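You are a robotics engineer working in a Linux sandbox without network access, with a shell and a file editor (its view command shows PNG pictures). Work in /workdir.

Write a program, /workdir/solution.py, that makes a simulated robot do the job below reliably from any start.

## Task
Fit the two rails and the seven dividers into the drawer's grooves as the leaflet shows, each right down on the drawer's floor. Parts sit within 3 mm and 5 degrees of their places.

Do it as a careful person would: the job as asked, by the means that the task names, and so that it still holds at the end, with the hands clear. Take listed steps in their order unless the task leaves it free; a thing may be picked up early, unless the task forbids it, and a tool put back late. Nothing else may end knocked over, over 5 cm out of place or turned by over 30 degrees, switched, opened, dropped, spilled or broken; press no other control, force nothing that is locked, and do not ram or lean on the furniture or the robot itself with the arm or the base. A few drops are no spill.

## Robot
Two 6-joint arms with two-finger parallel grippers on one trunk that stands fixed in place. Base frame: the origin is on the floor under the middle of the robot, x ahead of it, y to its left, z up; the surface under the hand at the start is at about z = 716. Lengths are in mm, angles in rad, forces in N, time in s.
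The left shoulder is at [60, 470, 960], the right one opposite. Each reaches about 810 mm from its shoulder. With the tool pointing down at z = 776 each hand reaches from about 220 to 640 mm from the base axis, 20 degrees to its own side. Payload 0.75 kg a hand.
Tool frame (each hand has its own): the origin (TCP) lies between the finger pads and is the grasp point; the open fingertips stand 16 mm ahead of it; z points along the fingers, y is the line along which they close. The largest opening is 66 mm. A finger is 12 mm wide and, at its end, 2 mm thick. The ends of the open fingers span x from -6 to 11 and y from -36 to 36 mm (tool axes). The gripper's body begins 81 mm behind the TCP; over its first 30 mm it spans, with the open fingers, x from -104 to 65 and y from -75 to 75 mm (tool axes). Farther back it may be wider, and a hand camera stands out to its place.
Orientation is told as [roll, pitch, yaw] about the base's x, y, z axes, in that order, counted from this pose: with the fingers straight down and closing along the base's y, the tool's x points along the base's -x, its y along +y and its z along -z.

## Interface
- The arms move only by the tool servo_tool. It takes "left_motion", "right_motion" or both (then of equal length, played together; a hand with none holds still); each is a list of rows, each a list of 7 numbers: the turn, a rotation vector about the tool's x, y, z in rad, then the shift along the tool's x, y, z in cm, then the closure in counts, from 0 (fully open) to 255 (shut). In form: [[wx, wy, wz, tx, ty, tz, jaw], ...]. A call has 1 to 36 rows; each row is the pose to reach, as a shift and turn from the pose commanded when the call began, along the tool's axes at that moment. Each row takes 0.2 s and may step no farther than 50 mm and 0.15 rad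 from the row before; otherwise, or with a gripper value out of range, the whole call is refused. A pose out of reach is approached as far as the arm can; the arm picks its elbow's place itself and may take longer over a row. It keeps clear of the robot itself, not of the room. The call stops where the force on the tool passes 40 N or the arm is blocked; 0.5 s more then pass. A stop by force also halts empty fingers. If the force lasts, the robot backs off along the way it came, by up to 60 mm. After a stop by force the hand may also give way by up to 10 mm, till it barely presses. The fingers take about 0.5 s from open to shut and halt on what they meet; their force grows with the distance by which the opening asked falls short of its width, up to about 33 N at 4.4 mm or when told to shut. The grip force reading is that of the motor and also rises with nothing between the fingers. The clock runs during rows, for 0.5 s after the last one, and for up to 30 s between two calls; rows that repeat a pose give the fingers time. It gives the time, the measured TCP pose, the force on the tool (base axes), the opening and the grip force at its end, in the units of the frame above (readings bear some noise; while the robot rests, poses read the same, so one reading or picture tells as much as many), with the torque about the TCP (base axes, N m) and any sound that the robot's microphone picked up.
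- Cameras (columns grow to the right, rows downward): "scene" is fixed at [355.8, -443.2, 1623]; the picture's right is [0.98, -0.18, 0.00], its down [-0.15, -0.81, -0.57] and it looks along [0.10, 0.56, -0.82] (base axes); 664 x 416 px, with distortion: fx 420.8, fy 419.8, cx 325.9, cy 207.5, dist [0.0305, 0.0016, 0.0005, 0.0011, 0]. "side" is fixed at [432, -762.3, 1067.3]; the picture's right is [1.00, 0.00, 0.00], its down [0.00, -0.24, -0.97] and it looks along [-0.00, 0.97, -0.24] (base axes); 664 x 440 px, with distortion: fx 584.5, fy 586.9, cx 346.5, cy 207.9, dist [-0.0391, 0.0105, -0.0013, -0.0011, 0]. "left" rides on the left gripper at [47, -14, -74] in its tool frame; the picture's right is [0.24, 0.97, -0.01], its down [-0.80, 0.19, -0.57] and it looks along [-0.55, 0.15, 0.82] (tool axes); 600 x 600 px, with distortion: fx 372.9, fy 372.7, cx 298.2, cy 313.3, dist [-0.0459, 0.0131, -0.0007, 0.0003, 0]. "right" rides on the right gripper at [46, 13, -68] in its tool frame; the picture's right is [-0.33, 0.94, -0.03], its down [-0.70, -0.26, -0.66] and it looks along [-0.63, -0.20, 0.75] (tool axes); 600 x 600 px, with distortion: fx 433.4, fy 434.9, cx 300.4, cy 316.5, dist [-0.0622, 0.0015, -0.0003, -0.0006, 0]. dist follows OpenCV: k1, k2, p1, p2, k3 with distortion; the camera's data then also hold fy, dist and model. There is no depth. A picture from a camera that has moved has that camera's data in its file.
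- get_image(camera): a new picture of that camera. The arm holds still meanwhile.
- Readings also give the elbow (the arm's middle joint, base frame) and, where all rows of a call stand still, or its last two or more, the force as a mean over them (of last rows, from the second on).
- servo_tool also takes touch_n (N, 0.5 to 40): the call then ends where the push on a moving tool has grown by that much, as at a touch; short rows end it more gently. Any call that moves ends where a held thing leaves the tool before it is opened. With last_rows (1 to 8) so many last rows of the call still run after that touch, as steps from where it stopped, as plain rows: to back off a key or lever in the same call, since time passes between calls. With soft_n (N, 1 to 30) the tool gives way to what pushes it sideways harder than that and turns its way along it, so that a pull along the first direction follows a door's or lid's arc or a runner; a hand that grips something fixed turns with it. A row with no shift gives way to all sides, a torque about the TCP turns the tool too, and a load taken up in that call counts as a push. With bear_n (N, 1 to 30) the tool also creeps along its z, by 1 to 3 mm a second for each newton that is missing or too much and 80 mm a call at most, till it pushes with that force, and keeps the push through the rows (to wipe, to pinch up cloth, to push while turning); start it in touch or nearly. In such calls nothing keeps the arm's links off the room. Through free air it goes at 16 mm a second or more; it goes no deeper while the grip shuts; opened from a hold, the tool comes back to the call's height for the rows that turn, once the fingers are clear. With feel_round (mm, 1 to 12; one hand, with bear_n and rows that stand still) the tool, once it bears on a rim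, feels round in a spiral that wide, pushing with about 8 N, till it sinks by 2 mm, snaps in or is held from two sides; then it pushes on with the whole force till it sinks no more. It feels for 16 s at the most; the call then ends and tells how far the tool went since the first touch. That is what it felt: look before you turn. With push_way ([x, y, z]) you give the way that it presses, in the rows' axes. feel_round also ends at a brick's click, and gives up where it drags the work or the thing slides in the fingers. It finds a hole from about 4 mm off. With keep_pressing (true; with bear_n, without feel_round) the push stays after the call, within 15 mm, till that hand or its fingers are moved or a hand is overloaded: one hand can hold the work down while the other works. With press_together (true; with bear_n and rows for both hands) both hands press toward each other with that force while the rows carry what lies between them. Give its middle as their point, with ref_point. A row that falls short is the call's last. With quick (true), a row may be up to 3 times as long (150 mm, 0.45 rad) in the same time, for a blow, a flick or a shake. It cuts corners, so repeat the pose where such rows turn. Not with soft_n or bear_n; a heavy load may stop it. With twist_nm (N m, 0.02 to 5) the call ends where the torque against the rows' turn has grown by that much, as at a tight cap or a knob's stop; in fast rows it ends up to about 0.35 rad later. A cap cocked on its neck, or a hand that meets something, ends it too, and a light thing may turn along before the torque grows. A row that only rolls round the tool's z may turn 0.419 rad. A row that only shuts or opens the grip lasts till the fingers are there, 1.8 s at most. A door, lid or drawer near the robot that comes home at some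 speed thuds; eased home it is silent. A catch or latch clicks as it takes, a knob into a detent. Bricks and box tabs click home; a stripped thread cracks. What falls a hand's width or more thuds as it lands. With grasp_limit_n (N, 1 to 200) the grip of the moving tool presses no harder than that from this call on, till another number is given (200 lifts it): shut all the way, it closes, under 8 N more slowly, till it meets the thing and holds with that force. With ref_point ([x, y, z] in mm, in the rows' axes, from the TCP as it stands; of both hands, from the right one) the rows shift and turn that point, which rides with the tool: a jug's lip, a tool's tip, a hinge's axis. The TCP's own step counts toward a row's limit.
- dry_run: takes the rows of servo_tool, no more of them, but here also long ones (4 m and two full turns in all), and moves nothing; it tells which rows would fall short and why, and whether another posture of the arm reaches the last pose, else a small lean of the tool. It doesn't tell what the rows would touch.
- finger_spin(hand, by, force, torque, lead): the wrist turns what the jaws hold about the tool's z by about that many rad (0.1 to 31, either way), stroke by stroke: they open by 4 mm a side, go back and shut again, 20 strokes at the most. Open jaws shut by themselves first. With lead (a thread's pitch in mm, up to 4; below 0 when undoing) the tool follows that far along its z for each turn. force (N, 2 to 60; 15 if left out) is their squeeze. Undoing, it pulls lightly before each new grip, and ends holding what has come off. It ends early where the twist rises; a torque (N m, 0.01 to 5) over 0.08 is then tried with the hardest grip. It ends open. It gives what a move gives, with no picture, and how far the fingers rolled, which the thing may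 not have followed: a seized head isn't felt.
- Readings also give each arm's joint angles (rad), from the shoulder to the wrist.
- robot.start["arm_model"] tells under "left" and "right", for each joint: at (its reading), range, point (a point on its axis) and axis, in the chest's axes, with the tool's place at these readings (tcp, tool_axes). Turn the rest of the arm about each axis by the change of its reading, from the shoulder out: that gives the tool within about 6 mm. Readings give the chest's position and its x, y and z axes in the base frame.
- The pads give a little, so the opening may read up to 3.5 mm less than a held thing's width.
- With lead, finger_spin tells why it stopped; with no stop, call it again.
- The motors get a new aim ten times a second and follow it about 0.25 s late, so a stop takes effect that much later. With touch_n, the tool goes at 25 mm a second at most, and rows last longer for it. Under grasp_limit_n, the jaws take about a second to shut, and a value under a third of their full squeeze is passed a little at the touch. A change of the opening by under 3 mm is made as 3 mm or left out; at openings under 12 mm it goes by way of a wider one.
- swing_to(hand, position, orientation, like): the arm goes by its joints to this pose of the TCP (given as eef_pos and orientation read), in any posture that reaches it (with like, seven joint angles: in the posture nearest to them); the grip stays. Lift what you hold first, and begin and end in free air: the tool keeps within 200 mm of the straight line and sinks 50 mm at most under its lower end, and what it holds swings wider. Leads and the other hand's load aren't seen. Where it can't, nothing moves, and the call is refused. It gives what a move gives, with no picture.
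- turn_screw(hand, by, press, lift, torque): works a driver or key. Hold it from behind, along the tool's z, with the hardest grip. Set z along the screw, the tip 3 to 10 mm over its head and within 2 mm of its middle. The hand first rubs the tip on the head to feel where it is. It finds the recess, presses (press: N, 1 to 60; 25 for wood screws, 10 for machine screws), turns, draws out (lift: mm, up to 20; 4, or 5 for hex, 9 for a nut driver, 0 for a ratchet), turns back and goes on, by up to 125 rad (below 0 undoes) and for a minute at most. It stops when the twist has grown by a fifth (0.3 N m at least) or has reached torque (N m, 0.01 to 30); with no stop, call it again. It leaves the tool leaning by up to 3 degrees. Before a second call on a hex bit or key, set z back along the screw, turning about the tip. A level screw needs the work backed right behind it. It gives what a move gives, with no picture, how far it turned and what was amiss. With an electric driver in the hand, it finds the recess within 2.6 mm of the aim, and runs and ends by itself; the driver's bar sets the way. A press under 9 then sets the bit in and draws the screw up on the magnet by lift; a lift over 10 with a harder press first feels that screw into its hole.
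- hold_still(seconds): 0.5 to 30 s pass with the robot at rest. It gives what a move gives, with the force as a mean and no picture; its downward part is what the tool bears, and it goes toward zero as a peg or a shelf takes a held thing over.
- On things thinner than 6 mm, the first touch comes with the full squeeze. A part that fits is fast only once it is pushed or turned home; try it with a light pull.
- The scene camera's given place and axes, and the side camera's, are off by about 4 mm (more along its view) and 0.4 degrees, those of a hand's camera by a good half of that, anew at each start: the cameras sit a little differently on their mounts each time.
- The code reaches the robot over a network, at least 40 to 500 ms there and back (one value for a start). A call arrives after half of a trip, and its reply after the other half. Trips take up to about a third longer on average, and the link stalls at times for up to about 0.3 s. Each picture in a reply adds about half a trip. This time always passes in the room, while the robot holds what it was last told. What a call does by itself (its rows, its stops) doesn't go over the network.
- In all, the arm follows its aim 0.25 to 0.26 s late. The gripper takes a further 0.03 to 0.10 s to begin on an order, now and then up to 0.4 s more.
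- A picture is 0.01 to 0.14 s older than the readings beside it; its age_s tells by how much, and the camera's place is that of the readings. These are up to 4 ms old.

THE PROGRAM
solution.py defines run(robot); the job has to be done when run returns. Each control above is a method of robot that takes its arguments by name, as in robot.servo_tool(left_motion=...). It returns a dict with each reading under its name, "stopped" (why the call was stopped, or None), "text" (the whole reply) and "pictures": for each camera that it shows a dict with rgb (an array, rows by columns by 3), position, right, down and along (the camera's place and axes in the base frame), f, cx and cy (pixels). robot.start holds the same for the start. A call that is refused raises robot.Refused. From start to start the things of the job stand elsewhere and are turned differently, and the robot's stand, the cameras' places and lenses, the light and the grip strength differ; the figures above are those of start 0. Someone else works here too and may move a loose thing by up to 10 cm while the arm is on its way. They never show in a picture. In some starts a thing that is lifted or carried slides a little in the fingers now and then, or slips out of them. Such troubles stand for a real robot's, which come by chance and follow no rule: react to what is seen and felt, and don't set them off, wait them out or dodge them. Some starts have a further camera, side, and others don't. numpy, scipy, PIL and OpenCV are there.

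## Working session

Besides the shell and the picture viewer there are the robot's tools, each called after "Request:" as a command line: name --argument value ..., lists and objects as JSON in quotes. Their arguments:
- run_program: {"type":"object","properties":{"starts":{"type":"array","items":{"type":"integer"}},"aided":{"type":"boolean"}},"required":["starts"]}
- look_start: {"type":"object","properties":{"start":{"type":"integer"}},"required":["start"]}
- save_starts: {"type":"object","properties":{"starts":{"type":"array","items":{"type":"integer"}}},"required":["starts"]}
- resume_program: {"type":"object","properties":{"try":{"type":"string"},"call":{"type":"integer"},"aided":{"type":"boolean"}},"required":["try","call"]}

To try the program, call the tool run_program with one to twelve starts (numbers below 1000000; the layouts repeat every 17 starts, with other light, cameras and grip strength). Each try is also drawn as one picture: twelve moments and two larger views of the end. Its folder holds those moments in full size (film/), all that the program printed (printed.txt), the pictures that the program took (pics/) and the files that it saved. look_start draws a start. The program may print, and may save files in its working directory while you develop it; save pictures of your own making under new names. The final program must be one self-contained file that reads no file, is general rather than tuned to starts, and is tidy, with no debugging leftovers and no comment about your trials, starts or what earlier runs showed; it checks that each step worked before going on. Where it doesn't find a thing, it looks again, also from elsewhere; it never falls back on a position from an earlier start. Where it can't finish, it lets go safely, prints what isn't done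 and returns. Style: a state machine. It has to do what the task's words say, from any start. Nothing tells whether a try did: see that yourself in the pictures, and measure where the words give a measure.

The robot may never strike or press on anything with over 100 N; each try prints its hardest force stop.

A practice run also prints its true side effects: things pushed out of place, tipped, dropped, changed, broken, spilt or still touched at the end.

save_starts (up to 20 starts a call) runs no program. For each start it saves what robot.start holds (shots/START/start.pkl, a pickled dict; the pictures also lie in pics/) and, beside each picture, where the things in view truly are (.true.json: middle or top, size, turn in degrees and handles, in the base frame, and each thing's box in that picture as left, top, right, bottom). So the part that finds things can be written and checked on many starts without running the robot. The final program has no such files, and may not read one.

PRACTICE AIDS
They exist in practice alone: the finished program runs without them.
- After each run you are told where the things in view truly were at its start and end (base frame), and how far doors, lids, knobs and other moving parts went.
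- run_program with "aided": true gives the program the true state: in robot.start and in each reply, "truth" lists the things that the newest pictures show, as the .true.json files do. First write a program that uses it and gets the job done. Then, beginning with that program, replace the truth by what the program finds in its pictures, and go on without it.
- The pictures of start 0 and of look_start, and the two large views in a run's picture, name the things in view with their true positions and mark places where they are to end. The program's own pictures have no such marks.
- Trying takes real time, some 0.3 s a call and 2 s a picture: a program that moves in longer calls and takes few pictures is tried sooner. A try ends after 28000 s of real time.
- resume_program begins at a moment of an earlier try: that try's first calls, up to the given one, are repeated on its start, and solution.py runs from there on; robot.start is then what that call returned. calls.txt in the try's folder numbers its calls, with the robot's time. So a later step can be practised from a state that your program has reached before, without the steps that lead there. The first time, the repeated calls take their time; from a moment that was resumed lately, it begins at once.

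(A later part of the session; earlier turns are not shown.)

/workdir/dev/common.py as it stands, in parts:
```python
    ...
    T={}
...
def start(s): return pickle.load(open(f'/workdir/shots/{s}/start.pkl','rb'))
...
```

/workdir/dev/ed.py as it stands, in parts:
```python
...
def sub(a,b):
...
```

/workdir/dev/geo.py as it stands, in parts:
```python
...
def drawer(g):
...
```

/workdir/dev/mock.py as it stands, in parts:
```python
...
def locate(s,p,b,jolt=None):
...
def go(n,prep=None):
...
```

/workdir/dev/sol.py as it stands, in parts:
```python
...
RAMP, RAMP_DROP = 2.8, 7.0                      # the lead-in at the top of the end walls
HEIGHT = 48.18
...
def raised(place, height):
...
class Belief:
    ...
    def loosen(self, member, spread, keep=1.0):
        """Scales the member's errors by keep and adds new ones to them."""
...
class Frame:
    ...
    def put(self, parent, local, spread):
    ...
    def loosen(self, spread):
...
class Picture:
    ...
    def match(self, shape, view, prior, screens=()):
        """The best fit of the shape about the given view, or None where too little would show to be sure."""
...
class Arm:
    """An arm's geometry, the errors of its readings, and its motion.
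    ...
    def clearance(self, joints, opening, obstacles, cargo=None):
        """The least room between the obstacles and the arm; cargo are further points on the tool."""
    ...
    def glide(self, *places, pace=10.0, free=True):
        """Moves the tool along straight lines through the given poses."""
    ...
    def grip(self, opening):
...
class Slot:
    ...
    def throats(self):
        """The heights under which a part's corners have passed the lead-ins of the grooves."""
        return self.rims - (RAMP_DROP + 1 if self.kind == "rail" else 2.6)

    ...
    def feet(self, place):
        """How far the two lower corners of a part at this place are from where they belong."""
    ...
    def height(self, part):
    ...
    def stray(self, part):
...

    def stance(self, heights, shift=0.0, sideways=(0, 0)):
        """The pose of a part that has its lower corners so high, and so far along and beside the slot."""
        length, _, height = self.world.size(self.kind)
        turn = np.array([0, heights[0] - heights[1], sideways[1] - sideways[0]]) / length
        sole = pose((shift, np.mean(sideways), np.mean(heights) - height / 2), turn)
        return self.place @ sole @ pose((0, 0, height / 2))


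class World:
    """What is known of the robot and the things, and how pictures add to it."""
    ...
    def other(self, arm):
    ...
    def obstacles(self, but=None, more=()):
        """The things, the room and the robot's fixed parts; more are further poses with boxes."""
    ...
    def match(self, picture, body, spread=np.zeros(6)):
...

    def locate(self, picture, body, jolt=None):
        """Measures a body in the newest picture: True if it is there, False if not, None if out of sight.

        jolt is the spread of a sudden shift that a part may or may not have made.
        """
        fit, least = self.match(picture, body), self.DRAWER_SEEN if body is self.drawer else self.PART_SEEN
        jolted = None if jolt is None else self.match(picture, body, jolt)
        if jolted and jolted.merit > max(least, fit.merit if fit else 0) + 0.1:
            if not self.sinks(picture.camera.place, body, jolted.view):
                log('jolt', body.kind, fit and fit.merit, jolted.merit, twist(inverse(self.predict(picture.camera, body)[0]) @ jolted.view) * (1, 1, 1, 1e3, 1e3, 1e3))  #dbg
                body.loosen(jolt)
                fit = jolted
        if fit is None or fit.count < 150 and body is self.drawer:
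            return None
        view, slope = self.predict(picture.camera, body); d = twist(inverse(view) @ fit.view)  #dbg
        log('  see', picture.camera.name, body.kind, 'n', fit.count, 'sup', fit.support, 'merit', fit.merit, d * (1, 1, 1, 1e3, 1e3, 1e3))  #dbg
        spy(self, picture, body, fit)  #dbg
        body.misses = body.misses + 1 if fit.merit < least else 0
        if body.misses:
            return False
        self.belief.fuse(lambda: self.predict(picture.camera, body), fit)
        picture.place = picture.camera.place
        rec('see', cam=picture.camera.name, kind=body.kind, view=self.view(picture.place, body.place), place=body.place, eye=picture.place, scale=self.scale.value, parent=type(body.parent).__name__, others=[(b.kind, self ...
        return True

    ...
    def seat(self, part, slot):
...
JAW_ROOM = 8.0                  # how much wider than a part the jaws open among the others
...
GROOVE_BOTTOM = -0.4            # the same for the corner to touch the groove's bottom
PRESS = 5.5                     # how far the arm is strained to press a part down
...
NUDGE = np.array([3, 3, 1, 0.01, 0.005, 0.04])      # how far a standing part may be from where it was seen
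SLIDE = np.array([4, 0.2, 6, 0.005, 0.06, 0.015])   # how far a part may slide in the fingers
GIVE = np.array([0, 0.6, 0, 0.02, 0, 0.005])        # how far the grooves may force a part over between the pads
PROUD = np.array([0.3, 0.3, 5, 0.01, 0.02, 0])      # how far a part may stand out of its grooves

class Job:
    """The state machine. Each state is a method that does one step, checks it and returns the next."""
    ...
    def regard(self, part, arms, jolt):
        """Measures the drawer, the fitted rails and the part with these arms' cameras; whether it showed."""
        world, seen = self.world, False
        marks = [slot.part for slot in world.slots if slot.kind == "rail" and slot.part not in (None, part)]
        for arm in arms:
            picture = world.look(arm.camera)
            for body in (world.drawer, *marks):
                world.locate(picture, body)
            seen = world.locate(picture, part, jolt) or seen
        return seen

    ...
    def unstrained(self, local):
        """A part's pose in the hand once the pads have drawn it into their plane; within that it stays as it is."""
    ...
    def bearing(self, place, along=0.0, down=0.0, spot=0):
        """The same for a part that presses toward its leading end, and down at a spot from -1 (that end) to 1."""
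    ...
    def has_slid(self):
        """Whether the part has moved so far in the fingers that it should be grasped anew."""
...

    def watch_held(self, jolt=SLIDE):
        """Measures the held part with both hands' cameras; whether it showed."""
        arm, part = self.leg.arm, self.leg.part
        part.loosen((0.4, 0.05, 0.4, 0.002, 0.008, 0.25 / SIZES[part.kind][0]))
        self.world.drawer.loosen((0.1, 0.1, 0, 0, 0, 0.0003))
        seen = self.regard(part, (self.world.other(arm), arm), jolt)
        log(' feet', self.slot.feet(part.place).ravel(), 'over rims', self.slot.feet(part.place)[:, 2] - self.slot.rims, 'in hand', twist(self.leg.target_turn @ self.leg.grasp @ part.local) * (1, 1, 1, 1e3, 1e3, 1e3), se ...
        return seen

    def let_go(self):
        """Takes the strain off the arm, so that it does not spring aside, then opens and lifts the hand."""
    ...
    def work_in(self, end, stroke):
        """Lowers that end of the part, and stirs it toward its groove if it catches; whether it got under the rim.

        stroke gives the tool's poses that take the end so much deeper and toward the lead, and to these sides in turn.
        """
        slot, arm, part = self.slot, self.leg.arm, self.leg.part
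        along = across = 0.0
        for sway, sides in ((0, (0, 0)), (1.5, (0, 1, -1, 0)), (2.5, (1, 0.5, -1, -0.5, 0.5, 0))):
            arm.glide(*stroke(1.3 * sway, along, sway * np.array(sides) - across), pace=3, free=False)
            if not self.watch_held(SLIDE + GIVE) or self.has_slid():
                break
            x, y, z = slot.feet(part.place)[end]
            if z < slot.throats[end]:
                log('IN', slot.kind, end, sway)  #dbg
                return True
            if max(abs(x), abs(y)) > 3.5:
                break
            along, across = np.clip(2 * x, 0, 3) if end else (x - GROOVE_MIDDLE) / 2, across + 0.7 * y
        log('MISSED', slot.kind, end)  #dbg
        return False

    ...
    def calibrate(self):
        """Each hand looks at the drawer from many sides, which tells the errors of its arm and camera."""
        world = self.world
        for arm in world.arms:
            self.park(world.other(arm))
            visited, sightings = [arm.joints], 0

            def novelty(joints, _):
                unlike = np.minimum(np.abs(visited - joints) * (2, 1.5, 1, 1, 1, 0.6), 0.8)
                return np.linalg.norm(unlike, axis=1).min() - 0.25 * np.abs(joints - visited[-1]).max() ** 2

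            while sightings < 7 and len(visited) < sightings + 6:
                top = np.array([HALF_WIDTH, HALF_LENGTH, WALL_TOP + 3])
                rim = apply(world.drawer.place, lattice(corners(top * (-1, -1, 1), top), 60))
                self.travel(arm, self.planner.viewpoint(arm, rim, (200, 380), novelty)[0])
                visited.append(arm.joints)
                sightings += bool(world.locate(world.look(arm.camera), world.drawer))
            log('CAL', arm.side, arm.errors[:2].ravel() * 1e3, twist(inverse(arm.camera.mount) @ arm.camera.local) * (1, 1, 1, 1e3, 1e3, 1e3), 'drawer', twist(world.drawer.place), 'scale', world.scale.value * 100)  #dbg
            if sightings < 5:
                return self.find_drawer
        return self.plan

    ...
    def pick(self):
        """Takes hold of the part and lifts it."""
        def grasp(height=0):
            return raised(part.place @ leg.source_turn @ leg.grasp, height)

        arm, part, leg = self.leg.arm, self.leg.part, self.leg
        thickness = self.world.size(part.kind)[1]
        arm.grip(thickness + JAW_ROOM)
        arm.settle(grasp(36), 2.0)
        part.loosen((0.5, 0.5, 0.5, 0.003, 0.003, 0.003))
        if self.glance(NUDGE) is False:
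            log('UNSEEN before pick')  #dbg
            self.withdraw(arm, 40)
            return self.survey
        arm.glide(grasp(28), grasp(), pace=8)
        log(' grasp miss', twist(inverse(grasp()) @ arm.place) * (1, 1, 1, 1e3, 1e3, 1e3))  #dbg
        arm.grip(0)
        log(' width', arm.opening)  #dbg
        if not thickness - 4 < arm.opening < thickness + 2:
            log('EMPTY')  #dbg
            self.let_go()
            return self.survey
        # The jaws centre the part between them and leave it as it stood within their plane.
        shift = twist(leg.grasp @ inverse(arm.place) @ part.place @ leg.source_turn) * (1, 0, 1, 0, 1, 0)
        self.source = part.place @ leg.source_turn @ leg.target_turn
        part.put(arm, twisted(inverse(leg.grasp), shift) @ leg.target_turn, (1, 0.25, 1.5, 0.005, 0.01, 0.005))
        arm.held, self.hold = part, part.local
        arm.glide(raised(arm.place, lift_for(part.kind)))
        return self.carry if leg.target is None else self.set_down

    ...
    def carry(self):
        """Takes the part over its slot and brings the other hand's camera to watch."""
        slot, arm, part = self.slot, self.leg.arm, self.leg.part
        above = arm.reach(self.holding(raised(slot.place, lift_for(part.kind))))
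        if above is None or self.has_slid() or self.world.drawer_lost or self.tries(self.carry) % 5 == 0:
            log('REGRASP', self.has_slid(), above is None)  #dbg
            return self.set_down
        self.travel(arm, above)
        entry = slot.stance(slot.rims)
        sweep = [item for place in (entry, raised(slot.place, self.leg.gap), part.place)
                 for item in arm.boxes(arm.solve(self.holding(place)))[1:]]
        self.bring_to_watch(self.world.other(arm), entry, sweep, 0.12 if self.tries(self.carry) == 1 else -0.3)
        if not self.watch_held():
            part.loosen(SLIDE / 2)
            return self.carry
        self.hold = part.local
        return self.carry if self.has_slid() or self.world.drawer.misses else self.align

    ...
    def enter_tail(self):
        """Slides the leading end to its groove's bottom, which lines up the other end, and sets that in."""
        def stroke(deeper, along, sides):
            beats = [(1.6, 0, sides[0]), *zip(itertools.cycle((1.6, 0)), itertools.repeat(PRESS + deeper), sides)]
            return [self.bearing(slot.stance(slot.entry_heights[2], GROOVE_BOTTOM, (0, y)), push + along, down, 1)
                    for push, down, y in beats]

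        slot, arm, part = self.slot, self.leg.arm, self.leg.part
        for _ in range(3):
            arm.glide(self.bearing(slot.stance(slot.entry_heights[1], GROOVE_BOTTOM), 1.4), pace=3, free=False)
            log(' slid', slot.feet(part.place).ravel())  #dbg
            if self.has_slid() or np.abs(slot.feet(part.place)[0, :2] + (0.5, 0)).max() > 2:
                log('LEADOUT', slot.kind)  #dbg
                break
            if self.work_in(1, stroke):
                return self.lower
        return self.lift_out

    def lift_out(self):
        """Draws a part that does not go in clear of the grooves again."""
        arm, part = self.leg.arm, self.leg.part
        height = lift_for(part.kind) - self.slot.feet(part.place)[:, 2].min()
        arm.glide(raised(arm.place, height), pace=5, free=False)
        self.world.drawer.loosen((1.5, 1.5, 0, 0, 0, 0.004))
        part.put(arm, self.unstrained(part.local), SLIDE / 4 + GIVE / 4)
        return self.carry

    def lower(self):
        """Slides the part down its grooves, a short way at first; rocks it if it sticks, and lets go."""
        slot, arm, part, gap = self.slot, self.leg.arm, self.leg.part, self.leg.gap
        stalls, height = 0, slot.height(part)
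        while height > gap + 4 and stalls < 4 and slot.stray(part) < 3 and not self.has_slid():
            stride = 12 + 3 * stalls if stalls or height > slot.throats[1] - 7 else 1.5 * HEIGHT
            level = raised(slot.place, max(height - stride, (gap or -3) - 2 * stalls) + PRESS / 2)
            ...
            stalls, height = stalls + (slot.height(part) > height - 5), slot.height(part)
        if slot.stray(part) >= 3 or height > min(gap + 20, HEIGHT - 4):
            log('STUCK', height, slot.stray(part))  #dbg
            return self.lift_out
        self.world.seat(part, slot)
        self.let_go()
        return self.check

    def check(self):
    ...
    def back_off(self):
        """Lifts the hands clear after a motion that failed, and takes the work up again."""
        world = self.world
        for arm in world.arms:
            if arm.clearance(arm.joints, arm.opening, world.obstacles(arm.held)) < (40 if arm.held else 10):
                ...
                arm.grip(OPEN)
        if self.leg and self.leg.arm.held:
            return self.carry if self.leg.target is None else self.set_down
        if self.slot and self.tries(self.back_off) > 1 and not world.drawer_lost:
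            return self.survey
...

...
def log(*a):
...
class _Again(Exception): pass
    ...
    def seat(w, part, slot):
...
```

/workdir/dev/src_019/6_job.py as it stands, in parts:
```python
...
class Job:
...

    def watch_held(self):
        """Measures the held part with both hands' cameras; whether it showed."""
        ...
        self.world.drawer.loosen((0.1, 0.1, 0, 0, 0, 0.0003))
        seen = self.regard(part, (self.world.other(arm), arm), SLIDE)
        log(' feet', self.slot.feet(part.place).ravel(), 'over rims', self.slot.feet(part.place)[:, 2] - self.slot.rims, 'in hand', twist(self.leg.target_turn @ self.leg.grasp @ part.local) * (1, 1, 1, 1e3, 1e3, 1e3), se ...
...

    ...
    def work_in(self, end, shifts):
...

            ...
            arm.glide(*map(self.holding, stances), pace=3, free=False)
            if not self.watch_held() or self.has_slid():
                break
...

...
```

```bash
cd /workdir && cat dev/ed.py && ./py - <<'E'
from ed import *
sub('''GIVE = np.array([0, 0.6, 0, 0.02, 0, 0.005])        # how far the grooves may force a part over between the pads
''','')
sub('''        world, seen = self.world, False
        marks''','''        world, seen, confirmed = self.world, False, False
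        marks''')
sub('''            for body in (world.drawer, *marks):
                world.locate(picture, body)
''','''            confirmed = world.locate(picture, world.drawer, confirmed=confirmed) or confirmed
            for mark in marks:
                world.locate(picture, mark)
''')
sub('''    def locate(self, picture, body, jolt=None):''','''    def locate(self, picture, body, jolt=None, confirmed=False):''')
sub('''        jolt is the spread of a sudden shift that a part may or may not have made.
        """
        fit, least = self.match(picture, body), self.DRAWER_SEEN if body is self.drawer else self.PART_SEEN
''','''        jolt is the spread of a sudden shift that a part may or may not have made. confirmed tells that
        another camera has just shown the body, so that a weak fit comes from this picture's poor contrast.
        """
        least = self.DRAWER_SEEN if body is self.drawer and not confirmed else self.PART_SEEN
        fit = self.match(picture, body)
''')
sub('''        if fit is None or fit.count < 150 and body is self.drawer:''','''        if fit is None or (fit.count < 150 and body is self.drawer) or (confirmed and fit.merit < least):''')
sub('def watch_held(self, jolt=SLIDE):','def watch_held(self):')
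sub('seen = self.regard(part, (self.world.other(arm), arm), jolt)','seen = self.regard(part, (self.world.other(arm), arm), SLIDE)')
sub('if not self.watch_held(SLIDE + GIVE) or','if not self.watch_held() or')
sub('''            self.watch_held(SLIDE + GIVE)
''','''            self.watch_held()
''')
sub('''(RAMP_DROP + 1 if self.kind == "rail" else 2.6)''','''(RAMP_DROP + 1 if self.kind == "rail" else (3.6, 2.6))''')
sub('''            if self.has_slid() or np.abs(slot.feet(part.place)[0, :2] + (0.5, 0)).max() > 2:
                log('LEADOUT', slot.kind)  #dbg
                break
            if self.work_in(1, stroke):
                return self.lower
''','''            if np.abs(slot.feet(part.place)[0, :2] - (GROOVE_BOTTOM, 0)).max() > 2.5:
                log('LEADOUT', slot.kind)  #dbg
                break
            if self.work_in(1, stroke):
                return self.lower
            if self.has_slid():
                break
''')
sub('''        arm.glide(raised(arm.place, height), pace=5, free=False)
        self.world.drawer.loosen((1.5, 1.5, 0, 0, 0, 0.004))
        part.put(arm, self.unstrained(part.local), SLIDE / 4 + GIVE / 4)
''','''        arm.glide(*(self.bearing(raised(part.place, up), down=-PRESS) for up in (0, height)), pace=5, free=False)
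        self.world.drawer.loosen((1.5, 1.5, 0, 0, 0, 0.004))
        part.put(arm, self.unstrained(part.local), GRIPPED)
''')
sub('''@ leg.target_turn, (1, 0.25, 1.5, 0.005, 0.01, 0.005))''','''@ leg.target_turn, GRIPPED)''')
sub('''SLIDE = np.array(''','''GRIPPED = (1, 0.25, 1.5, 0.005, 0.012, 0.005)       # how far a part may be from its supposed place in the fingers
SLIDE = np.array(''')
sub('''stalls < 4 and slot.stray(part) < 3 and''','''stalls < 4 and slot.stray(part) < 4 and''')
sub('''        if slot.stray(part) >= 3 or height > min(gap + 20, HEIGHT - 4):
            log('STUCK', height, slot.stray(part))  #dbg
            return self.lift_out
        self.world.seat(part, slot)
        self.let_go()
        return self.check
''','''        if not (slot.holds(part) and height < gap + 36): log('STUCK', height, slot.stray(part))  #dbg
        return self.release if slot.holds(part) and height < gap + 36 else self.lift_out

    def release(self):
        """Leaves the part to its grooves."""
        self.world.seat(self.leg.part, self.slot)
        self.let_go()
        return self.check
''')
sub('''a short way at first; rocks it if it sticks, and lets go."""''','''a short way at first, and rocks it if it sticks."""''')
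sub('''    def stance(self, heights''','''    def holds(self, part):
        """Whether both of the part's ends are well inside the grooves."""
        return self.stray(part) < 7 and self.height(part) < self.throats[1] - 1.5

    def stance(self, heights''')
sub('''        """Lifts the hands clear after a motion that failed, and takes the work up again."""
        world = self.world
''','''        """Lifts the hands clear after a motion that failed, without tugging at a part that is in its grooves."""
        world, held = self.world, self.leg and self.leg.arm.held
        if held and self.slot.holds(held):
            return self.release
''')
sub('''        if self.leg and self.leg.arm.held:
            return self.carry if self.leg.target is None else self.set_down
        if self.slot and''','''        if held:
            return self.carry if self.leg.target is None else self.set_down
        if self.slot and''')
E
grep -n "GIVE" src/*; cat > dev/repeat.py <<'E'


# ---- development: each part is set in and drawn out again several times
_KEEP = (0, 1, 2, 5, 7, 8)
_REPEATS = dict(rail=3, long=2, short=3, medium=6); _N = Counter(); _release, _lower, _align, _init = Job.release, Job.lower, Job.align, World.__init__
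def _winit(w, robot):
    _init(w, robot); w.slots = [w.slots[i] for i in _KEEP]
def _variant(n):
    global PRESS
    PRESS, Arm.SLANT = ((5.5, .3), (4.0, .3))[n % 2]; return 'AD'[n % 2]
def align(self):
    _N[self.slot] += 1; _N['all'] += 1
    log('TRIAL', self.slot.kind, _N[self.slot], _variant(_N['all'] + int(self.world.robot.start['left_eef_pos'][0])))
    if _N[self.slot] <= _REPEATS[self.slot.kind]:
        for k in list(self.visits): self.visits[k] = min(self.visits[k], 0 if k[0].__name__ in ('carry', 'approach') else 1)
    return _align(self)
def lower(self):
    state = _lower(self)
    if state == self.release:
        log('DONE')
        if _N[self.slot] < _REPEATS[self.slot.kind]: return self.lift_out
    return state
Job.lower, Job.align, World.__init__ = lower, align, _winit
E
./build && (timeout 500 ./py dev/mock.py 14 0 | tail -5)
```

```text
import glob
def sub(a,b):
    hits=[f for f in glob.glob('/workdir/src/*.py') if a in open(f).read()]
    assert len(hits)==1 and open(hits[0]).read().count(a)==1,(hits,a)
    s=open(hits[0]).read(); open(hits[0],'w').write(s.replace(a,b))
def between(a,z,b):
    "replace from a up to (not including) z"
    hits=[f for f in glob.glob('/workdir/src/*.py') if a in open(f).read()]
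    assert len(hits)==1 and open(hits[0]).read().count(a)==1,(hits,a)
    s=open(hits[0]).read(); i=s.index(a); j=s.index(z,i+len(a)); open(hits[0],'w').write(s[:i]+b+s[j:])
1870 solution.py
14:    154 s cpu 10 r2l2.50D r2r0.92
0:    111 s cpu 6 r2l0.05Traceback (most recent call last):
  File "/workdir/dev/mock.py", line 46, in go
    try: j.run()
         ~~~~~^^
  File "/workdir/dev/sol.py", line 1379, in run
    state = state()
  File "/workdir/dev/sol.py", line 1657, in carry
    if not self.watch_held():
           ~~~~~~~~~~~~~~~^^
  File "/workdir/dev/sol.py", line 1452, in watch_held
    seen = self.regard(part, (self.world.other(arm), arm), SLIDE)
  File "/workdir/dev/sol.py", line 1415, in regard
    confirmed = world.locate(picture, world.drawer, confirmed=confirmed) or confirmed
                ~~~~~~~~~~~~^^^^^^^^^^^^^^^^^^^^^^^^^^^^^^^^^^^^^^^^^^^^
TypeError: locate() got an unexpected keyword argument 'confirmed'
Traceback (most recent call last):
  File "/workdir/dev/mock.py", line 46, in go
    try: j.run()
         ~~~~~^^
  File "/workdir/dev/sol.py", line 1379, in run
    state = state()
  File "/workdir/dev/sol.py", line 1657, in carry
    if not self.watch_held():
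           ~~~~~~~~~~~~~~~^^
  File "/workdir/dev/sol.py", line 1452, in watch_held
    seen = self.regard(part, (self.world.other(arm), arm), SLIDE)
  File "/workdir/dev/sol.py", line 1415, in regard
    confirmed = world.locate(picture, world.drawer, confirmed=confirmed) or confirmed
                ~~~~~~~~~~~~^^^^^^^^^^^^^^^^^^^^^^^^^^^^^^^^^^^^^^^^^^^^
TypeError: locate() got an unexpected keyword argument 'confirmed'
```

```bash
cd /workdir && ./py - <<'E'
from ed import *
sub('''        for arm in world.arms:
            if arm.clearance(arm.joints, arm.opening, world.obstacles(arm.held)) < (40''','''        for arm in world.arms:
            if arm.closure == 255 and not arm.held:
                arm.grip(arm.opening + JAW_ROOM)
            if arm.clearance(arm.joints, arm.opening, world.obstacles(arm.held)) < (40''')
E
grep -n "def locate" dev/mock.py; sed -i 's/def locate(\(.*\)):/def locate(\1,confirmed=False):/' dev/mock.py; grep -n "def locate" dev/mock.py; ./build && (timeout 550 ./py dev/mock.py 14 0 | tail -5)
```

```text
31:def locate(s,p,b,jolt=None):
31:def locate(s,p,b,jolt=None,confirmed=False):
1872 solution.py
14: All parts are fitted.
   780 s cpu 30 r2l2.50D r2r0.92 r1l1.89D r1r0.29 l2r1.72D l2l0.19 l5r0.02 s1r2.39D s1l0.88 s3r2.78s24 s5r0.10 m2r6.30D m2l4.77s36 m4r3.43s28
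0: All parts are fitted.
   843 s cpu 38 r2l0.05 r1l0.05 l2r1.56D l2l0.01 l5r0.28 s1r1.69D s1l0.02 s3r1.82D s3l0.02 s5r2.16D s5l0.20 m2r1.68D m2l0.02 m4r1.67D m4l0.16
```

```bash
cd /workdir && ./build && cat dev/repeat.py >> solution.py && ./py -m py_compile solution.py && echo ok && cp -r src dev/src_021
```

```text
1872 solution.py
ok
```

Request:
run_program --starts '[167,201,269,235,180,231,228,161]' --aided true

```text
start 167: the program ran to its end; ended at 1762 s after 862 calls; force stops 0; side effects: none; picture: runs/021_start167/film.png
truly, at the start (base frame, mm): grooved rail middle [633.0, 227.0, 756.0], turned 167.0 degrees; grooved rail middle [650.0, 299.0, 756.0], turned 167.0 degrees; long divider middle [413.0, -268.0, 756.0], turned 82.0 degrees; long divider middle [419.0, -306.0, 756.0], turned 77.0 degrees; short divider middle [581.0, -289.0, 756.0], turned 77.0 degrees; short divider middle [567.0, -319.0, 756.0], turned 77.0 degrees; short divider middle [577.0, -375.0, 756.0], turned 87.0 degrees; medium divider middle [412.0, -342.0, 756.0], turned 71.0 degrees; medium divider middle [379.0, -390.0, 756.0], turned 81.0 degrees; cutlery drawer middle [575.0, -15.0, 780.0], turned -103.0 degrees; drawer job board middle [570.0, -37.0, 730.0], turned -103.0 degrees
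truly, at the end (base frame, mm): grooved rail middle [545.0, -33.0, 765.0], turned 76.0 degrees; grooved rail middle [611.0, -48.0, 765.0], turned 76.0 degrees; long divider middle [506.0, 28.0, 765.0], turned -104.0 degrees; long divider middle [419.0, -306.0, 756.0], turned 77.0 degrees; short divider middle [581.0, -289.0, 756.0], turned 77.0 degrees; short divider middle [578.0, -40.0, 765.0], turned 77.0 degrees; short divider middle [577.0, -375.0, 756.0], turned 87.0 degrees; medium divider middle [642.0, -106.0, 765.0], turned -103.0 degrees; medium divider middle [665.0, -10.0, 765.0], turned -103.0 degrees; work light middle [139.0, -625.0, 885.0], turned -57.0 degrees
truly, parts that move: work light switch turns from -25 (shut) to 25 (open) degrees: 25 at the start, 25 to 25 on the way, 25 at the end; work light battery release button slides from 0 (shut) to 3 (open) mm: -0 at the start, -0 to -0 on the way, -0 at the end
All parts are fitted.

start 201: the program ran to its end; ended at 1554 s after 851 calls; force stops 0; side effects: none; picture: runs/021_start201/film.png
truly, at the start (base frame, mm): grooved rail middle [633.0, 227.0, 756.0], turned 167.0 degrees; grooved rail middle [650.0, 299.0, 756.0], turned 167.0 degrees; long divider middle [413.0, -268.0, 756.0], turned 82.0 degrees; long divider middle [419.0, -306.0, 756.0], turned 77.0 degrees; short divider middle [581.0, -289.0, 756.0], turned 77.0 degrees; short divider middle [567.0, -319.0, 756.0], turned 77.0 degrees; short divider middle [577.0, -375.0, 756.0], turned 87.0 degrees; medium divider middle [412.0, -342.0, 756.0], turned 71.0 degrees; medium divider middle [379.0, -390.0, 756.0], turned 81.0 degrees; cutlery drawer middle [575.0, -15.0, 780.0], turned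 -103.0 degrees; drawer job board middle [570.0, -37.0, 730.0], turned -103.0 degrees; work light switch middle [121.0, -636.0, 1063.0], turned to 25.0 degrees (shut -25.0, open 25.0)
truly, at the end (base frame, mm): grooved rail middle [546.0, -32.0, 765.0], turned 77.0 degrees; grooved rail middle [611.0, -47.0, 765.0], turned 77.0 degrees; long divider middle [413.0, -268.0, 756.0], turned 82.0 degrees; long divider middle [506.0, 28.0, 765.0], turned -103.0 degrees; short divider middle [578.0, -39.0, 765.0], turned 77.0 degrees; short divider middle [567.0, -319.0, 756.0], turned 77.0 degrees; short divider middle [577.0, -375.0, 756.0], turned 87.0 degrees; medium divider middle [665.0, -9.0, 765.0], turned -103.0 degrees; medium divider middle [642.0, -105.0, 765.0], turned 77.0 degrees; work light switch middle [121.0, -636.0, 1063.0], turned to 25.0 degrees (shut -25.0, open 25.0); work light middle [139.0, -625.0, 885.0], turned -57.0 degrees; work light battery release button middle [-17.0, -657.0, 1031.0], slid to -0.0 (shut 0.0, open 3.0)
truly, parts that move: work light switch turns from -25 (shut) to 25 (open) degrees: 25 at the start, 25 to 25 on the way, 25 at the end; work light battery release button slides from 0 (shut) to 3 (open) mm: -0 at the start, -0 to -0 on the way, -0 at the end
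All parts are fitted.

start 269: the program ran to its end; ended at 1479 s after 741 calls; force stops 0; side effects: none; picture: runs/021_start269/film.png
truly, at the start (base frame, mm): grooved rail middle [633.0, 227.0, 756.0], turned 167.0 degrees; grooved rail middle [650.0, 299.0, 756.0], turned 167.0 degrees; long divider middle [413.0, -268.0, 756.0], turned 82.0 degrees; long divider middle [419.0, -306.0, 756.0], turned 77.0 degrees; short divider middle [581.0, -289.0, 756.0], turned 77.0 degrees; short divider middle [567.0, -319.0, 756.0], turned 77.0 degrees; short divider middle [577.0, -375.0, 756.0], turned 87.0 degrees; medium divider middle [412.0, -342.0, 756.0], turned 71.0 degrees; medium divider middle [379.0, -390.0, 756.0], turned 81.0 degrees; cutlery drawer middle [575.0, -15.0, 780.0], turned -103.0 degrees; drawer job board middle [570.0, -37.0, 730.0], turned -103.0 degrees
truly, at the end (base frame, mm): grooved rail middle [546.0, -32.0, 765.0], turned 77.0 degrees; grooved rail middle [611.0, -48.0, 765.0], turned 77.0 degrees; long divider middle [506.0, 28.0, 765.0], turned -103.0 degrees; long divider middle [419.0, -306.0, 756.0], turned 77.0 degrees; short divider middle [581.0, -289.0, 756.0], turned 77.0 degrees; short divider middle [578.0, -40.0, 765.0], turned 77.0 degrees; short divider middle [577.0, -375.0, 756.0], turned 87.0 degrees; medium divider middle [641.0, -106.0, 765.0], turned -103.0 degrees; medium divider middle [665.0, -10.0, 765.0], turned -104.0 degrees; work light middle [139.0, -625.0, 885.0], turned -57.0 degrees
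truly, parts that move: work light battery release button slides from 0 (shut) to 3 (open) mm: -0 at the start, -0 to -0 on the way, -0 at the end; work light switch turns from -25 (shut) to 25 (open) degrees: 25 at the start, 25 to 25 on the way, 25 at the end
All parts are fitted.

start 235: the program ran to its end; ended at 1951 s after 859 calls; force stops 0; side effects: none; picture: runs/021_start235/film.png
truly, at the start (base frame, mm): grooved rail middle [633.0, 227.0, 756.0], turned 167.0 degrees; grooved rail middle [650.0, 299.0, 756.0], turned 167.0 degrees; long divider middle [413.0, -268.0, 756.0], turned 82.0 degrees; long divider middle [419.0, -306.0, 756.0], turned 77.0 degrees; short divider middle [581.0, -289.0, 756.0], turned 77.0 degrees; short divider middle [567.0, -319.0, 756.0], turned 77.0 degrees; short divider middle [577.0, -375.0, 756.0], turned 87.0 degrees; medium divider middle [412.0, -342.0, 756.0], turned 71.0 degrees; medium divider middle [379.0, -390.0, 756.0], turned 81.0 degrees; cutlery drawer middle [575.0, -15.0, 780.0], turned -103.0 degrees; drawer job board middle [570.0, -37.0, 730.0], turned -103.0 degrees; work light switch middle [121.0, -636.0, 1063.0], turned to 25.0 degrees (shut -25.0, open 25.0)
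truly, at the end (base frame, mm): grooved rail middle [545.0, -32.0, 765.0], turned 76.0 degrees; grooved rail middle [610.0, -47.0, 765.0], turned 76.0 degrees; long divider middle [506.0, 28.0, 765.0], turned -104.0 degrees; long divider middle [419.0, -306.0, 756.0], turned 77.0 degrees; short divider middle [581.0, -289.0, 756.0], turned 77.0 degrees; short divider middle [577.0, -40.0, 765.0], turned 77.0 degrees; short divider middle [577.0, -375.0, 756.0], turned 87.0 degrees; medium divider middle [641.0, -106.0, 765.0], turned -104.0 degrees; medium divider middle [665.0, -9.0, 765.0], turned -104.0 degrees; work light switch middle [121.0, -636.0, 1063.0], turned to 25.0 degrees (shut -25.0, open 25.0); work light middle [139.0, -625.0, 885.0], turned -57.0 degrees
truly, parts that move: work light switch turns from -25 (shut) to 25 (open) degrees: 25 at the start, 25 to 25 on the way, 25 at the end; work light battery release button slides from 0 (shut) to 3 (open) mm: -0 at the start, -0 to -0 on the way, -0 at the end
All parts are fitted.

start 180: the program ran to its end; ended at 1755 s after 897 calls; force stops 0; side effects: none; picture: runs/021_start180/film.png
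truly, at the start (base frame, mm): grooved rail middle [611.0, 228.0, 763.0], turned -1.0 degrees; grooved rail middle [620.0, 303.0, 763.0], turned 166.0 degrees; long divider middle [398.0, -254.0, 763.0], turned 76.0 degrees; long divider middle [386.0, -307.0, 763.0], turned 76.0 degrees; short divider middle [549.0, -290.0, 763.0], turned 76.0 degrees; short divider middle [546.0, -322.0, 763.0], turned 76.0 degrees; short divider middle [539.0, -376.0, 763.0], turned 62.0 degrees; medium divider middle [373.0, -361.0, 763.0], turned 76.0 degrees; medium divider middle [360.0, -414.0, 763.0], turned 76.0 degrees; cutlery drawer middle [543.0, -14.0, 788.0], turned -104.0 degrees; drawer job board middle [538.0, -36.0, 737.0], turned -104.0 degrees; work light switch middle [88.0, -634.0, 1070.0], turned to 25.0 degrees (shut -25.0, open 25.0)
truly, at the end (base frame, mm): grooved rail middle [513.0, -31.0, 773.0], turned -104.0 degrees; grooved rail middle [579.0, -47.0, 773.0], turned 76.0 degrees; long divider middle [474.0, 30.0, 773.0], turned -104.0 degrees; long divider middle [385.0, -307.0, 763.0], turned 76.0 degrees; short divider middle [548.0, -290.0, 763.0], turned 76.0 degrees; short divider middle [546.0, -323.0, 763.0], turned 76.0 degrees; short divider middle [546.0, -39.0, 773.0], turned 76.0 degrees; medium divider middle [634.0, -9.0, 773.0], turned -103.0 degrees; medium divider middle [610.0, -106.0, 773.0], turned 77.0 degrees; work light switch middle [88.0, -634.0, 1070.0], turned to 25.0 degrees (shut -25.0, open 25.0); work light middle [105.0, -623.0, 892.0], turned -58.0 degrees
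truly, parts that move: work light switch turns from -25 (shut) to 25 (open) degrees: 25 at the start, 25 to 25 on the way, 25 at the end
All parts are fitted.

start 231: the program ran to its end; ended at 1459 s after 809 calls; force stops 0; side effects: none; picture: runs/021_start231/film.png
truly, at the start (base frame, mm): grooved rail middle [611.0, 228.0, 763.0], turned -1.0 degrees; grooved rail middle [620.0, 303.0, 763.0], turned 166.0 degrees; long divider middle [398.0, -254.0, 763.0], turned 76.0 degrees; long divider middle [386.0, -307.0, 763.0], turned 76.0 degrees; short divider middle [549.0, -290.0, 763.0], turned 76.0 degrees; short divider middle [546.0, -322.0, 763.0], turned 76.0 degrees; short divider middle [539.0, -376.0, 763.0], turned 62.0 degrees; medium divider middle [373.0, -361.0, 763.0], turned 76.0 degrees; medium divider middle [360.0, -414.0, 763.0], turned 76.0 degrees; cutlery drawer middle [543.0, -14.0, 788.0], turned -104.0 degrees; drawer job board middle [538.0, -36.0, 737.0], turned -104.0 degrees; work light switch middle [88.0, -634.0, 1070.0], turned to 25.0 degrees (shut -25.0, open 25.0)
truly, at the end (base frame, mm): grooved rail middle [514.0, -31.0, 773.0], turned -103.0 degrees; grooved rail middle [579.0, -47.0, 773.0], turned 77.0 degrees; long divider middle [474.0, 30.0, 773.0], turned -104.0 degrees; long divider middle [386.0, -307.0, 763.0], turned 76.0 degrees; short divider middle [549.0, -290.0, 763.0], turned 76.0 degrees; short divider middle [546.0, -322.0, 763.0], turned 76.0 degrees; short divider middle [546.0, -39.0, 773.0], turned 76.0 degrees; medium divider middle [634.0, -9.0, 773.0], turned -103.0 degrees; medium divider middle [611.0, -105.0, 773.0], turned 77.0 degrees; work light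 switch middle [88.0, -634.0, 1070.0], turned to 25.0 degrees (shut -25.0, open 25.0)
truly, parts that move: work light switch turns from -25 (shut) to 25 (open) degrees: 25 at the start, 25 to 25 on the way, 25 at the end
All parts are fitted.

start 228: the program ran to its end; ended at 1501 s after 717 calls; force stops 0; side effects: none; picture: runs/021_start228/film.png
truly, at the start (base frame, mm): grooved rail middle [518.0, 206.0, 768.0], turned 166.0 degrees; grooved rail middle [526.0, 278.0, 768.0], turned 155.0 degrees; long divider middle [299.0, -273.0, 768.0], turned 62.0 degrees; long divider middle [308.0, -308.0, 768.0], turned 76.0 degrees; short divider middle [462.0, -313.0, 768.0], turned 79.0 degrees; short divider middle [452.0, -343.0, 768.0], turned 76.0 degrees; short divider middle [445.0, -380.0, 768.0], turned 75.0 degrees; medium divider middle [306.0, -340.0, 768.0], turned 69.0 degrees; medium divider middle [279.0, -382.0, 768.0], turned 88.0 degrees; cutlery drawer middle [461.0, -27.0, 792.0], turned -104.0 degrees; drawer job board middle [455.0, -49.0, 743.0], turned -104.0 degrees; work light switch middle [3.0, -645.0, 1077.0], turned to 25.0 degrees (shut -25.0, open 25.0); drawer leaflet middle [719.0, -114.0, 932.0], turned -104.0 degrees
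truly, at the end (base frame, mm): grooved rail middle [431.0, -44.0, 778.0], turned 76.0 degrees; grooved rail middle [494.0, -59.0, 778.0], turned 76.0 degrees; long divider middle [394.0, 14.0, 778.0], turned 76.0 degrees; long divider middle [308.0, -308.0, 768.0], turned 76.0 degrees; short divider middle [462.0, -313.0, 768.0], turned 79.0 degrees; short divider middle [452.0, -343.0, 768.0], turned 76.0 degrees; short divider middle [462.0, -52.0, 778.0], turned -103.0 degrees; medium divider middle [547.0, -23.0, 778.0], turned -104.0 degrees; medium divider middle [524.0, -116.0, 778.0], turned -104.0 degrees; drawer job board middle [455.0, -49.0, 743.0], turned -104.0 degrees; cutlery drawer middle [460.0, -28.0, 792.0], turned -104.0 degrees
truly, parts that move: work light switch turns from -25 (shut) to 25 (open) degrees: 25 at the start, 25 to 25 on the way, 25 at the end
All parts are fitted.

start 161: the program ran to its end; ended at 1179 s after 689 calls; force stops 0; side effects: none; picture: runs/021_start161/film.png
truly, at the start (base frame, mm): grooved rail middle [347.0, 306.0, 759.0], turned -169.0 degrees; grooved rail middle [344.0, 381.0, 759.0], turned -150.0 degrees; long divider middle [363.0, -200.0, 759.0], turned 101.0 degrees; long divider middle [369.0, -229.0, 759.0], turned 88.0 degrees; short divider middle [509.0, -172.0, 759.0], turned 101.0 degrees; short divider middle [513.0, -245.0, 759.0], turned 102.0 degrees; short divider middle [538.0, -292.0, 759.0], turned 109.0 degrees; medium divider middle [383.0, -304.0, 759.0], turned 101.0 degrees; medium divider middle [398.0, -371.0, 759.0], turned 99.0 degrees; cutlery drawer middle [394.0, 68.0, 783.0], turned -79.0 degrees; drawer job board middle [398.0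, 46.0, 734.0], turned -79.0 degrees; drawer leaflet middle [665.0, 99.0, 923.0], turned -79.0 degrees; drawer leaflet riser middle [666.0, 99.0, 755.0], turned -79.0 degrees
truly, at the end (base frame, mm): grooved rail middle [438.0, 55.0, 768.0], turned 101.0 degrees; grooved rail middle [374.0, 42.0, 768.0], turned 101.0 degrees; long divider middle [363.0, -200.0, 759.0], turned 101.0 degrees; long divider middle [315.0, 79.0, 768.0], turned -79.0 degrees; short divider middle [406.0, 48.0, 768.0], turned 101.0 degrees; short divider middle [512.0, -245.0, 759.0], turned 102.0 degrees; short divider middle [538.0, -292.0, 759.0], turned 109.0 degrees; medium divider middle [471.0, 110.0, 768.0], turned 101.0 degrees; medium divider middle [489.0, 16.0, 768.0], turned -79.0 degrees; work light switch middle [238.0, -685.0, 1067.0], turned to 25.0 degrees (shut -25.0, open 25.0); cutlery drawer middle [394.0, 69.0, 783.0], turned -79.0 degrees; drawer job board middle [398.0, 46.0, 734.0], turned -79.0 degrees; work light middle [249.0, -667.0, 889.0], turned -33.0 degrees
truly, parts that move: work light switch turns from -25 (shut) to 25 (open) degrees: 25 at the start, 25 to 25 on the way, 25 at the end
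All parts are fitted.
```

```bash
cd /workdir && ./py dev/tr.py 21
```

```text
161 L8 
   r2l 0.08:  60A:00. 79D:00. 97A:00.
   r1l 0.08:  133D:00. 155A:00. 176D:00.
   l2r 0.25:  227A:00. 247D:00.
   s3r 0.31:  281A:x 300D:1o 316A:11.
   m2l 0.02:  378D:00. 400A:00. 424D:00. 445A:00. 468D:00. 490A:00.
   m4r 0.43:  527D:00S[G] 571A:00. 592D:00. 616A:00. 639D:00. 659A:00.
167 L14 
   r2r 0.85: [G] 104A:00. 126D:02. 152A:01.
   r1r 0.27:  213D:1xx2. 264A:10. 291D:00.
   l2l 0.19:  355A:00. 376D:00.
   s3r 2.68:  414A:00. 436D:10. 459A:00.
   m2l 4.80:  515D:00. 534A:00. 558D:0x[G] 601A:0x1. 629D:01rS 657A:00.
   m4r 2.24:  695D:00. 719A:10. 742D:21. 778A:10. 804D:10. 827A:00.
180 L10 
   r2r 0.44:  80D:00. 102A:00. 124D:0x[G] 162A:1xx0.
   r1r 0.17:  242D:00. 266A:00. 287D:01.
   l2l 0.08:  358A:00. 381D:0o 393A:00.
   s3r 1.32:  433D:10. 458A:x 478D:11.
   m2l 2.92:  538A:00. 561D:00. 581A:10. 605D:1x0r. 634A:10r. 664D:20.
   m4r 1.25:  710A:00. 734D:10. 758A:00. 778D:00. 798A:11rrrrrr.[G] 862D:10.
201 L14 
   r2r 0.96:  78D:00. 105A:00. 126D:01.
   r1r 0.28:  186A:02. 213D:00. 233A:00.
   l2l 0.19:  296D:00. 320A:01.
   s3r 3.14:  362D:10. 388A:10. 414D:11.
   m2l 4.96:  478A:1x[G] 522D:00. 543A:00r. 564D:00. 584A:00r. 608D:1xo 629A:10r.
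   m4r 3.15:  669D:20. 702A:1x[G] 749D:00. 770A:10. 797D:00. 818A:10.
228 L7 
   r2r 0.07:  79A:00. 101D:0o 112A:0o 125D:10.
   r1l 0.38:  167A:00. 190D:0o 201A:00.
   l2r 0.20:  252D:00. 272A:00.
   s3r 0.09:  312D:10. 339A:10. 363D:11.
   m2r 2.21:  405A:21. 436D:00. 456A:00. 480D:00. 504A:01. 528D:20.
   m4r 0.10:  571A:20. 597D:00. 618A:00. 639D:10. 662A:00. 685D:00.
231 L10 
   r2r 0.44:  82D:10. 109A:00. 131D:01.
   r1r 0.17:  190A:01. 213D:00. 235A:00.
   l2l 0.08:  299D:0o 314A:00.
   s3r 1.30:  352D:10. 376A:10. 403D:11.
   m2l 2.98:  465A:00. 489D:10. 514A:20. 544D:00r. 568A:x[G] 602D:00.
   m4r 1.21:  641A:00. 663D:00. 686A:00. 710D:10. 734A:00S[G] 774D:00.
235 L14 
   r2r 0.83:  78D:10. 105A:00S[G] 146D:00.
   r1r 0.27:  208A:01. 233D:0x0. 264A:00.
   l2l 0.19:  330D:00. 354A:0x[G] 396D:00.
   s3r 2.64:  435A:00. 459D:00. 479A:10.
   m2l 4.50:  539D:01. 563A:00. 581D:00. 598A:0o 613D:10. 637A:00r.
   m4r 2.25:  676D:00. 697A:1o[G] 737D:11. 768A:10. 795D:10. 818A:11.
269 L14 
   r2r 0.91:  77A:10. 104D:00. 126A:00.
   r1r 0.28:  184D:01. 208A:10. 231D:00.
   l2l 0.19:  294A:00. 315D:00.
   s3r 2.73:  354A:10. 377D:11. 401A:10.
   m2l 4.59:  458D:00. 482A:00. 503D:00. 524A:01. 548D:00. 572A:00.
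   m4r 2.27:  607D:00. 628A:00. 650D:00. 673A:0o 688D:00. 712A:00.
```

```bash
cd /workdir && for x in "180 812 850" "161 533 545" "231 740 752" "235 111 122" "167 640 656" "228 104 124" "228 192 200" "180 383 392" "231 303 313"; do set -- $x; echo "== $1"; ./lg 21 $1 $2 $3 | grep -v "STATE\|TRIAL" | sed 's/over rims \[[^]]*\]//' | cut -c1-130 | head -24; done
```

```text
== 180
[812 1560s] jolt medium 0.49 0.60 [ 0.1 0.14 1.12 6.89 55.19 -21.85]
[812 1560s] feet [-0.29 -0.69 59.92 -0.62 -2.27 52.81]  in hand [ 1.25 0.44 2.47 7.05 92.52 -20.62] True
[815 1567s] jolt medium 0.39 0.62 [ 0.29 -0.23 -1.07 -12.75 11.58 16.64]
[815 1567s] feet [ 0.47 0.45 46.16 0.46 1.52 46.64]  in hand [ 1.15 0.14 0.63 -1.4 74.05 -2.08] True
[815 1567s] IN medium 1 1.50
[818 1571s] feet [ 0.68 0.38 42.86 0.67 0.91 43.53]  in hand [ 1.06 0.27 1.92 -5.02 55.1 3.4 ] True
[818 1571s] ROCK medium 1
[822 1583s] feet [ 0.81 0.4 32.22 0.8 0.91 31.13]  in hand [ 0.88 0.27 1.82 -4.51 69.92 7.18] True
[822 1583s] ROCK medium 1
[826 1594s] feet [ 1.09 0.3 17.48 1.09 0.79 17.83]  in hand [ 0.65 0.28 1.94 -3.28 73.59 8.7 ] True
[826 1594s] ROCK medium 1
[829 1602s] feet [1.01 0.16 9.67 1. 0.45 9.91]  in hand [ 0.6 0.33 2.06 -1.25 74.09 5.02] True
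[829 1602s] ROCK medium 1
[832 1609s] feet [-0.16 -0.31 8.66 -0.16 -0.9 8.39]  in hand [ 0.64 0.36 2.05 1.47 71.29 2.86] True
[832 1609s] ROCK medium 2
[835 1617s] feet [ 0.05 -0.42 8.83 0.05 -0.86 9.02]  in hand [ 0.59 0.37 1.91 3.2 67.32 -1.35] True
[835 1617s] ROCK medium 3
[838 1624s] feet [-1.05 -0.4 8.59 -1.06 -0.87 7.84]  in hand [ 0.49 0.41 2.62 5.72 71.57 -4.65] True
[838 1624s] DONE
[839 1629s] REGRASP False True
[841 1636s] in hand [ 1.17 0.3 2.29 -2.31 79.86 1.73]
[845 1645s] set down [ 1.88 0.24 -0.4 0.11 -2.83 -4.71]
[850 1652s] LEG medium divider in groove 4 right 0.98 grasp [ 0. 0. 4.94 0. -0.56 0. ] from [ 70.36 -129.51 858.11] to slot gap 0
== 161
[533 924s] miss [ 0.19 -0.72 -1.55]
[537 928s] feet [ 1.67 0.71 50.83 1.66 0.85 51.61]  in hand [ 0.34 0.01 -6.18 -0.41 12.36 -1.94] True
[537 928s] IN medium 0 0
[538 931s] slid [ 1.73 1.65 49.9 1.73 1.22 50.61]
[541 934s] feet [ 0.79 1.12 43.79 0.79 0.96 44.22]  in hand [ 0.69 0.03 -6.48 0.69 7.13 -4.71] True
[541 934s] IN medium 1 0
[543 936s] jolt medium 0.24 0.47 [ 3.05 0.33 1.66 10.68 -192.69 5.29]
[544 936s] feet [ 5.19 0.33 34.31 3.92 0.5 48.33]  in hand [ 4.04 0.13 -5.04 6.01 -185.88 2.41] True
[544 936s] STUCK 48.33 5.19
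[545 941s] REGRASP True False
== 231
[740 1323s] miss [ 0.13 0.95 -1.62]
[744 1327s] feet [ 0.72 0.46 52.71 0.72 0.44 53.17]  in hand [ 1.23 0.2 0.73 2.55 16.43 -1.27] True
[744 1327s] IN medium 0 0
[745 1330s] slid [-1.97 0.21 62.13 -1.97 -0.55 61.8 ]
[748 1333s] jolt medium 0.25 0.45 [ 4.31 0.01 1.9 2.36 63.04 3.12]
[748 1333s] feet [ 6.01 -2. 44.83 5.9 -1.49 40.6 ]  in hand [ 5.62 0.19 2.23 5.06 71.66 2.4 ] True
[748 1333s] IN medium 1 0
[748 1333s] STUCK 44.83 6.01
[749 1337s] REGRASP False True
[751 1343s] in hand [ 5.71 -0.06 2.82 3.34 74.56 1.28]
== 235
[112 286s] feet [ 1.13 -0.69 50.37 0.91 -1.15 61.68]  in hand [ -2.44 -0.14 -6.59 -14.81 158.53 -4.25] True
[112 286s] IN rail 0 0
[113 290s] slid [ 0.64 -0.75 47.07 0.28 -1.02 61.86]
[116 293s] feet [-1.38 -0.33 47.98 -1.38 -0.52 50.13]  in hand [ -2.66 -0.13 -6.77 -19.98 162.22 -4.73] True
[116 293s] IN rail 1 0
[119 298s] feet [-0.97 -0.04 39. -0.99 -0.98 35.92]  in hand [ -2.51 -0.09 -6.92 -25.19 169.98 -3.07] True
[119 298s] STUCK 39.00 0.99
[120 304s] REGRASP True False
== 167
[643 1358s] feet [ 0.8 -0.33 40.8 0.78 -1.03 42.26]  in hand [ 0.25 0.41 3.75 -8.64 68.08 -3.52] True
[643 1358s] IN medium 1 1.50
[646 1363s] feet [ 0.37 0.36 35.5 0.37 0.13 35.19]  in hand [ 0.32 0.35 3.62 -11.03 71.01 -3.06] True
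[649 1366s] feet [ 0.19 0.87 37.55 0.19 0.79 37.46]  in hand [ 0.36 0.3 3.5 -14.07 70.28 -3.07] True
[649 1366s] ROCK medium 1
[652 1377s] jolt medium 0.05 0.56 [ 4.41 -1.47 -4.26 -11.03 -139.83 2.3 ]
[653 1377s] jolt medium 0.61 0.73 [ 1.99 -0.76 1.62 -3.41 -6.08 29.96]
[653 1377s] feet [ 5.87 0.24 43.5 5.32 2.44 52.53]  in hand [ 6.77 -0.61 1.09 -24.23 -75.62 32.1 ] True
[653 1377s] STUCK 52.53 5.87
== 228
[104 258s] feet [ 0.34 -0.19 62.69 -0.03 0.64 77.3 ]  in hand [ -2.1 -0.04 -1.5 -21.43 7.77 -4.41] True
[104 258s] miss [-0.63 -0.2 0.37]
[107 263s] feet [ 3.09 -2.16 49.21 2.7 -1.64 64.27]  in hand [ -2.01 -0.07 -1.7 -20.79 13.09 -3.36] True
[107 263s] IN rail 0 0
[108 268s] slid [ 3.22 -0.22 45.21 2.68 1.87 62.78]
[108 268s] LEADOUT rail
[112 274s] feet [ 0.02 -0.87 106.06 0.02 0.5 106.93]  in hand [ -1.93 0.1 -1.69 -12.05 9.88 2.21] True
[115 280s] feet [-0.82 2.44 63.11 -1.04 3.51 74.48]  in hand [ -2.19 0.11 -1.54 -14.18 13.77 1.16] True
[115 280s] miss [-1.81 2.38 0.79]
[116 284s] miss [ 1.14 -0.38 -0.4 ]
[117 286s] miss [-0.5 0.05 0.71]
[120 289s] feet [ 3.17 -1.56 47.31 2.62 -0.55 65.31]  in hand [ -2.04 0.09 -1.58 -14.99 11.46 1.09] True
[120 289s] IN rail 0 0
[121 294s] slid [ 2.94 -2.67 46.15 2.31 -2.68 65.33]
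[121 294s] LEADOUT rail
== 228
[193 445s] feet [ 0.89 0.48 62.38 0.51 0.16 77.19]  in hand [ -0.38 -0.11 -0.12 -6.04 -11.08 0.67] True
[193 445s] miss [-0.09 0.64 0.04]
[196 451s] feet [ 1.13 0.27 48.39 0.8 -1.36 62.14]  in hand [-0.27 -0.1 0.07 -4.57 -5.74 1.14] True
[196 451s] IN rail 0 0
[197 455s] slid [-0.19 -2.6 46.5 -0.55 -2.44 60.89]
[197 455s] LEADOUT rail
== 180
[384 801s] feet [-0.79 -0. 64.81 -0.79 -0.44 64.83]  in hand [-1.68 -0.43 -0.47 5.02 7.45 1.62] True
[384 801s] miss [-1.69 0.06 -0.22]
[385 804s] miss [0. 0.08 0.7 ]
[388 807s] feet [ 2.25 -1.09 54.06 2.25 -0.71 54.34]  in hand [-1.67 -0.42 -0.57 4.83 6.88 1.82] True
[388 807s] IN long 0 0
[389 810s] slid [ 2.02 -2.88 57.87 2.02 -2.73 58.54]
[389 810s] LEADOUT long
== 231
[303 615s] miss [ 0.72 -1.28 3.98]
[304 617s] miss [ 1.61 -0.46 3.63]
[305 618s] miss [ 1.07 -0.09 3.31]
[309 623s] feet [ 2.34 -0.55 53.92 2.32 -0.15 55.58]  in hand [-1.21 -0.14 1.16 2.68 -0.01 2.1 ] True
[309 623s] IN long 0 0
[310 626s] slid [ 2.32 -0.63 52.94 2.31 -0.19 54.22]
[310 626s] LEADOUT long
```

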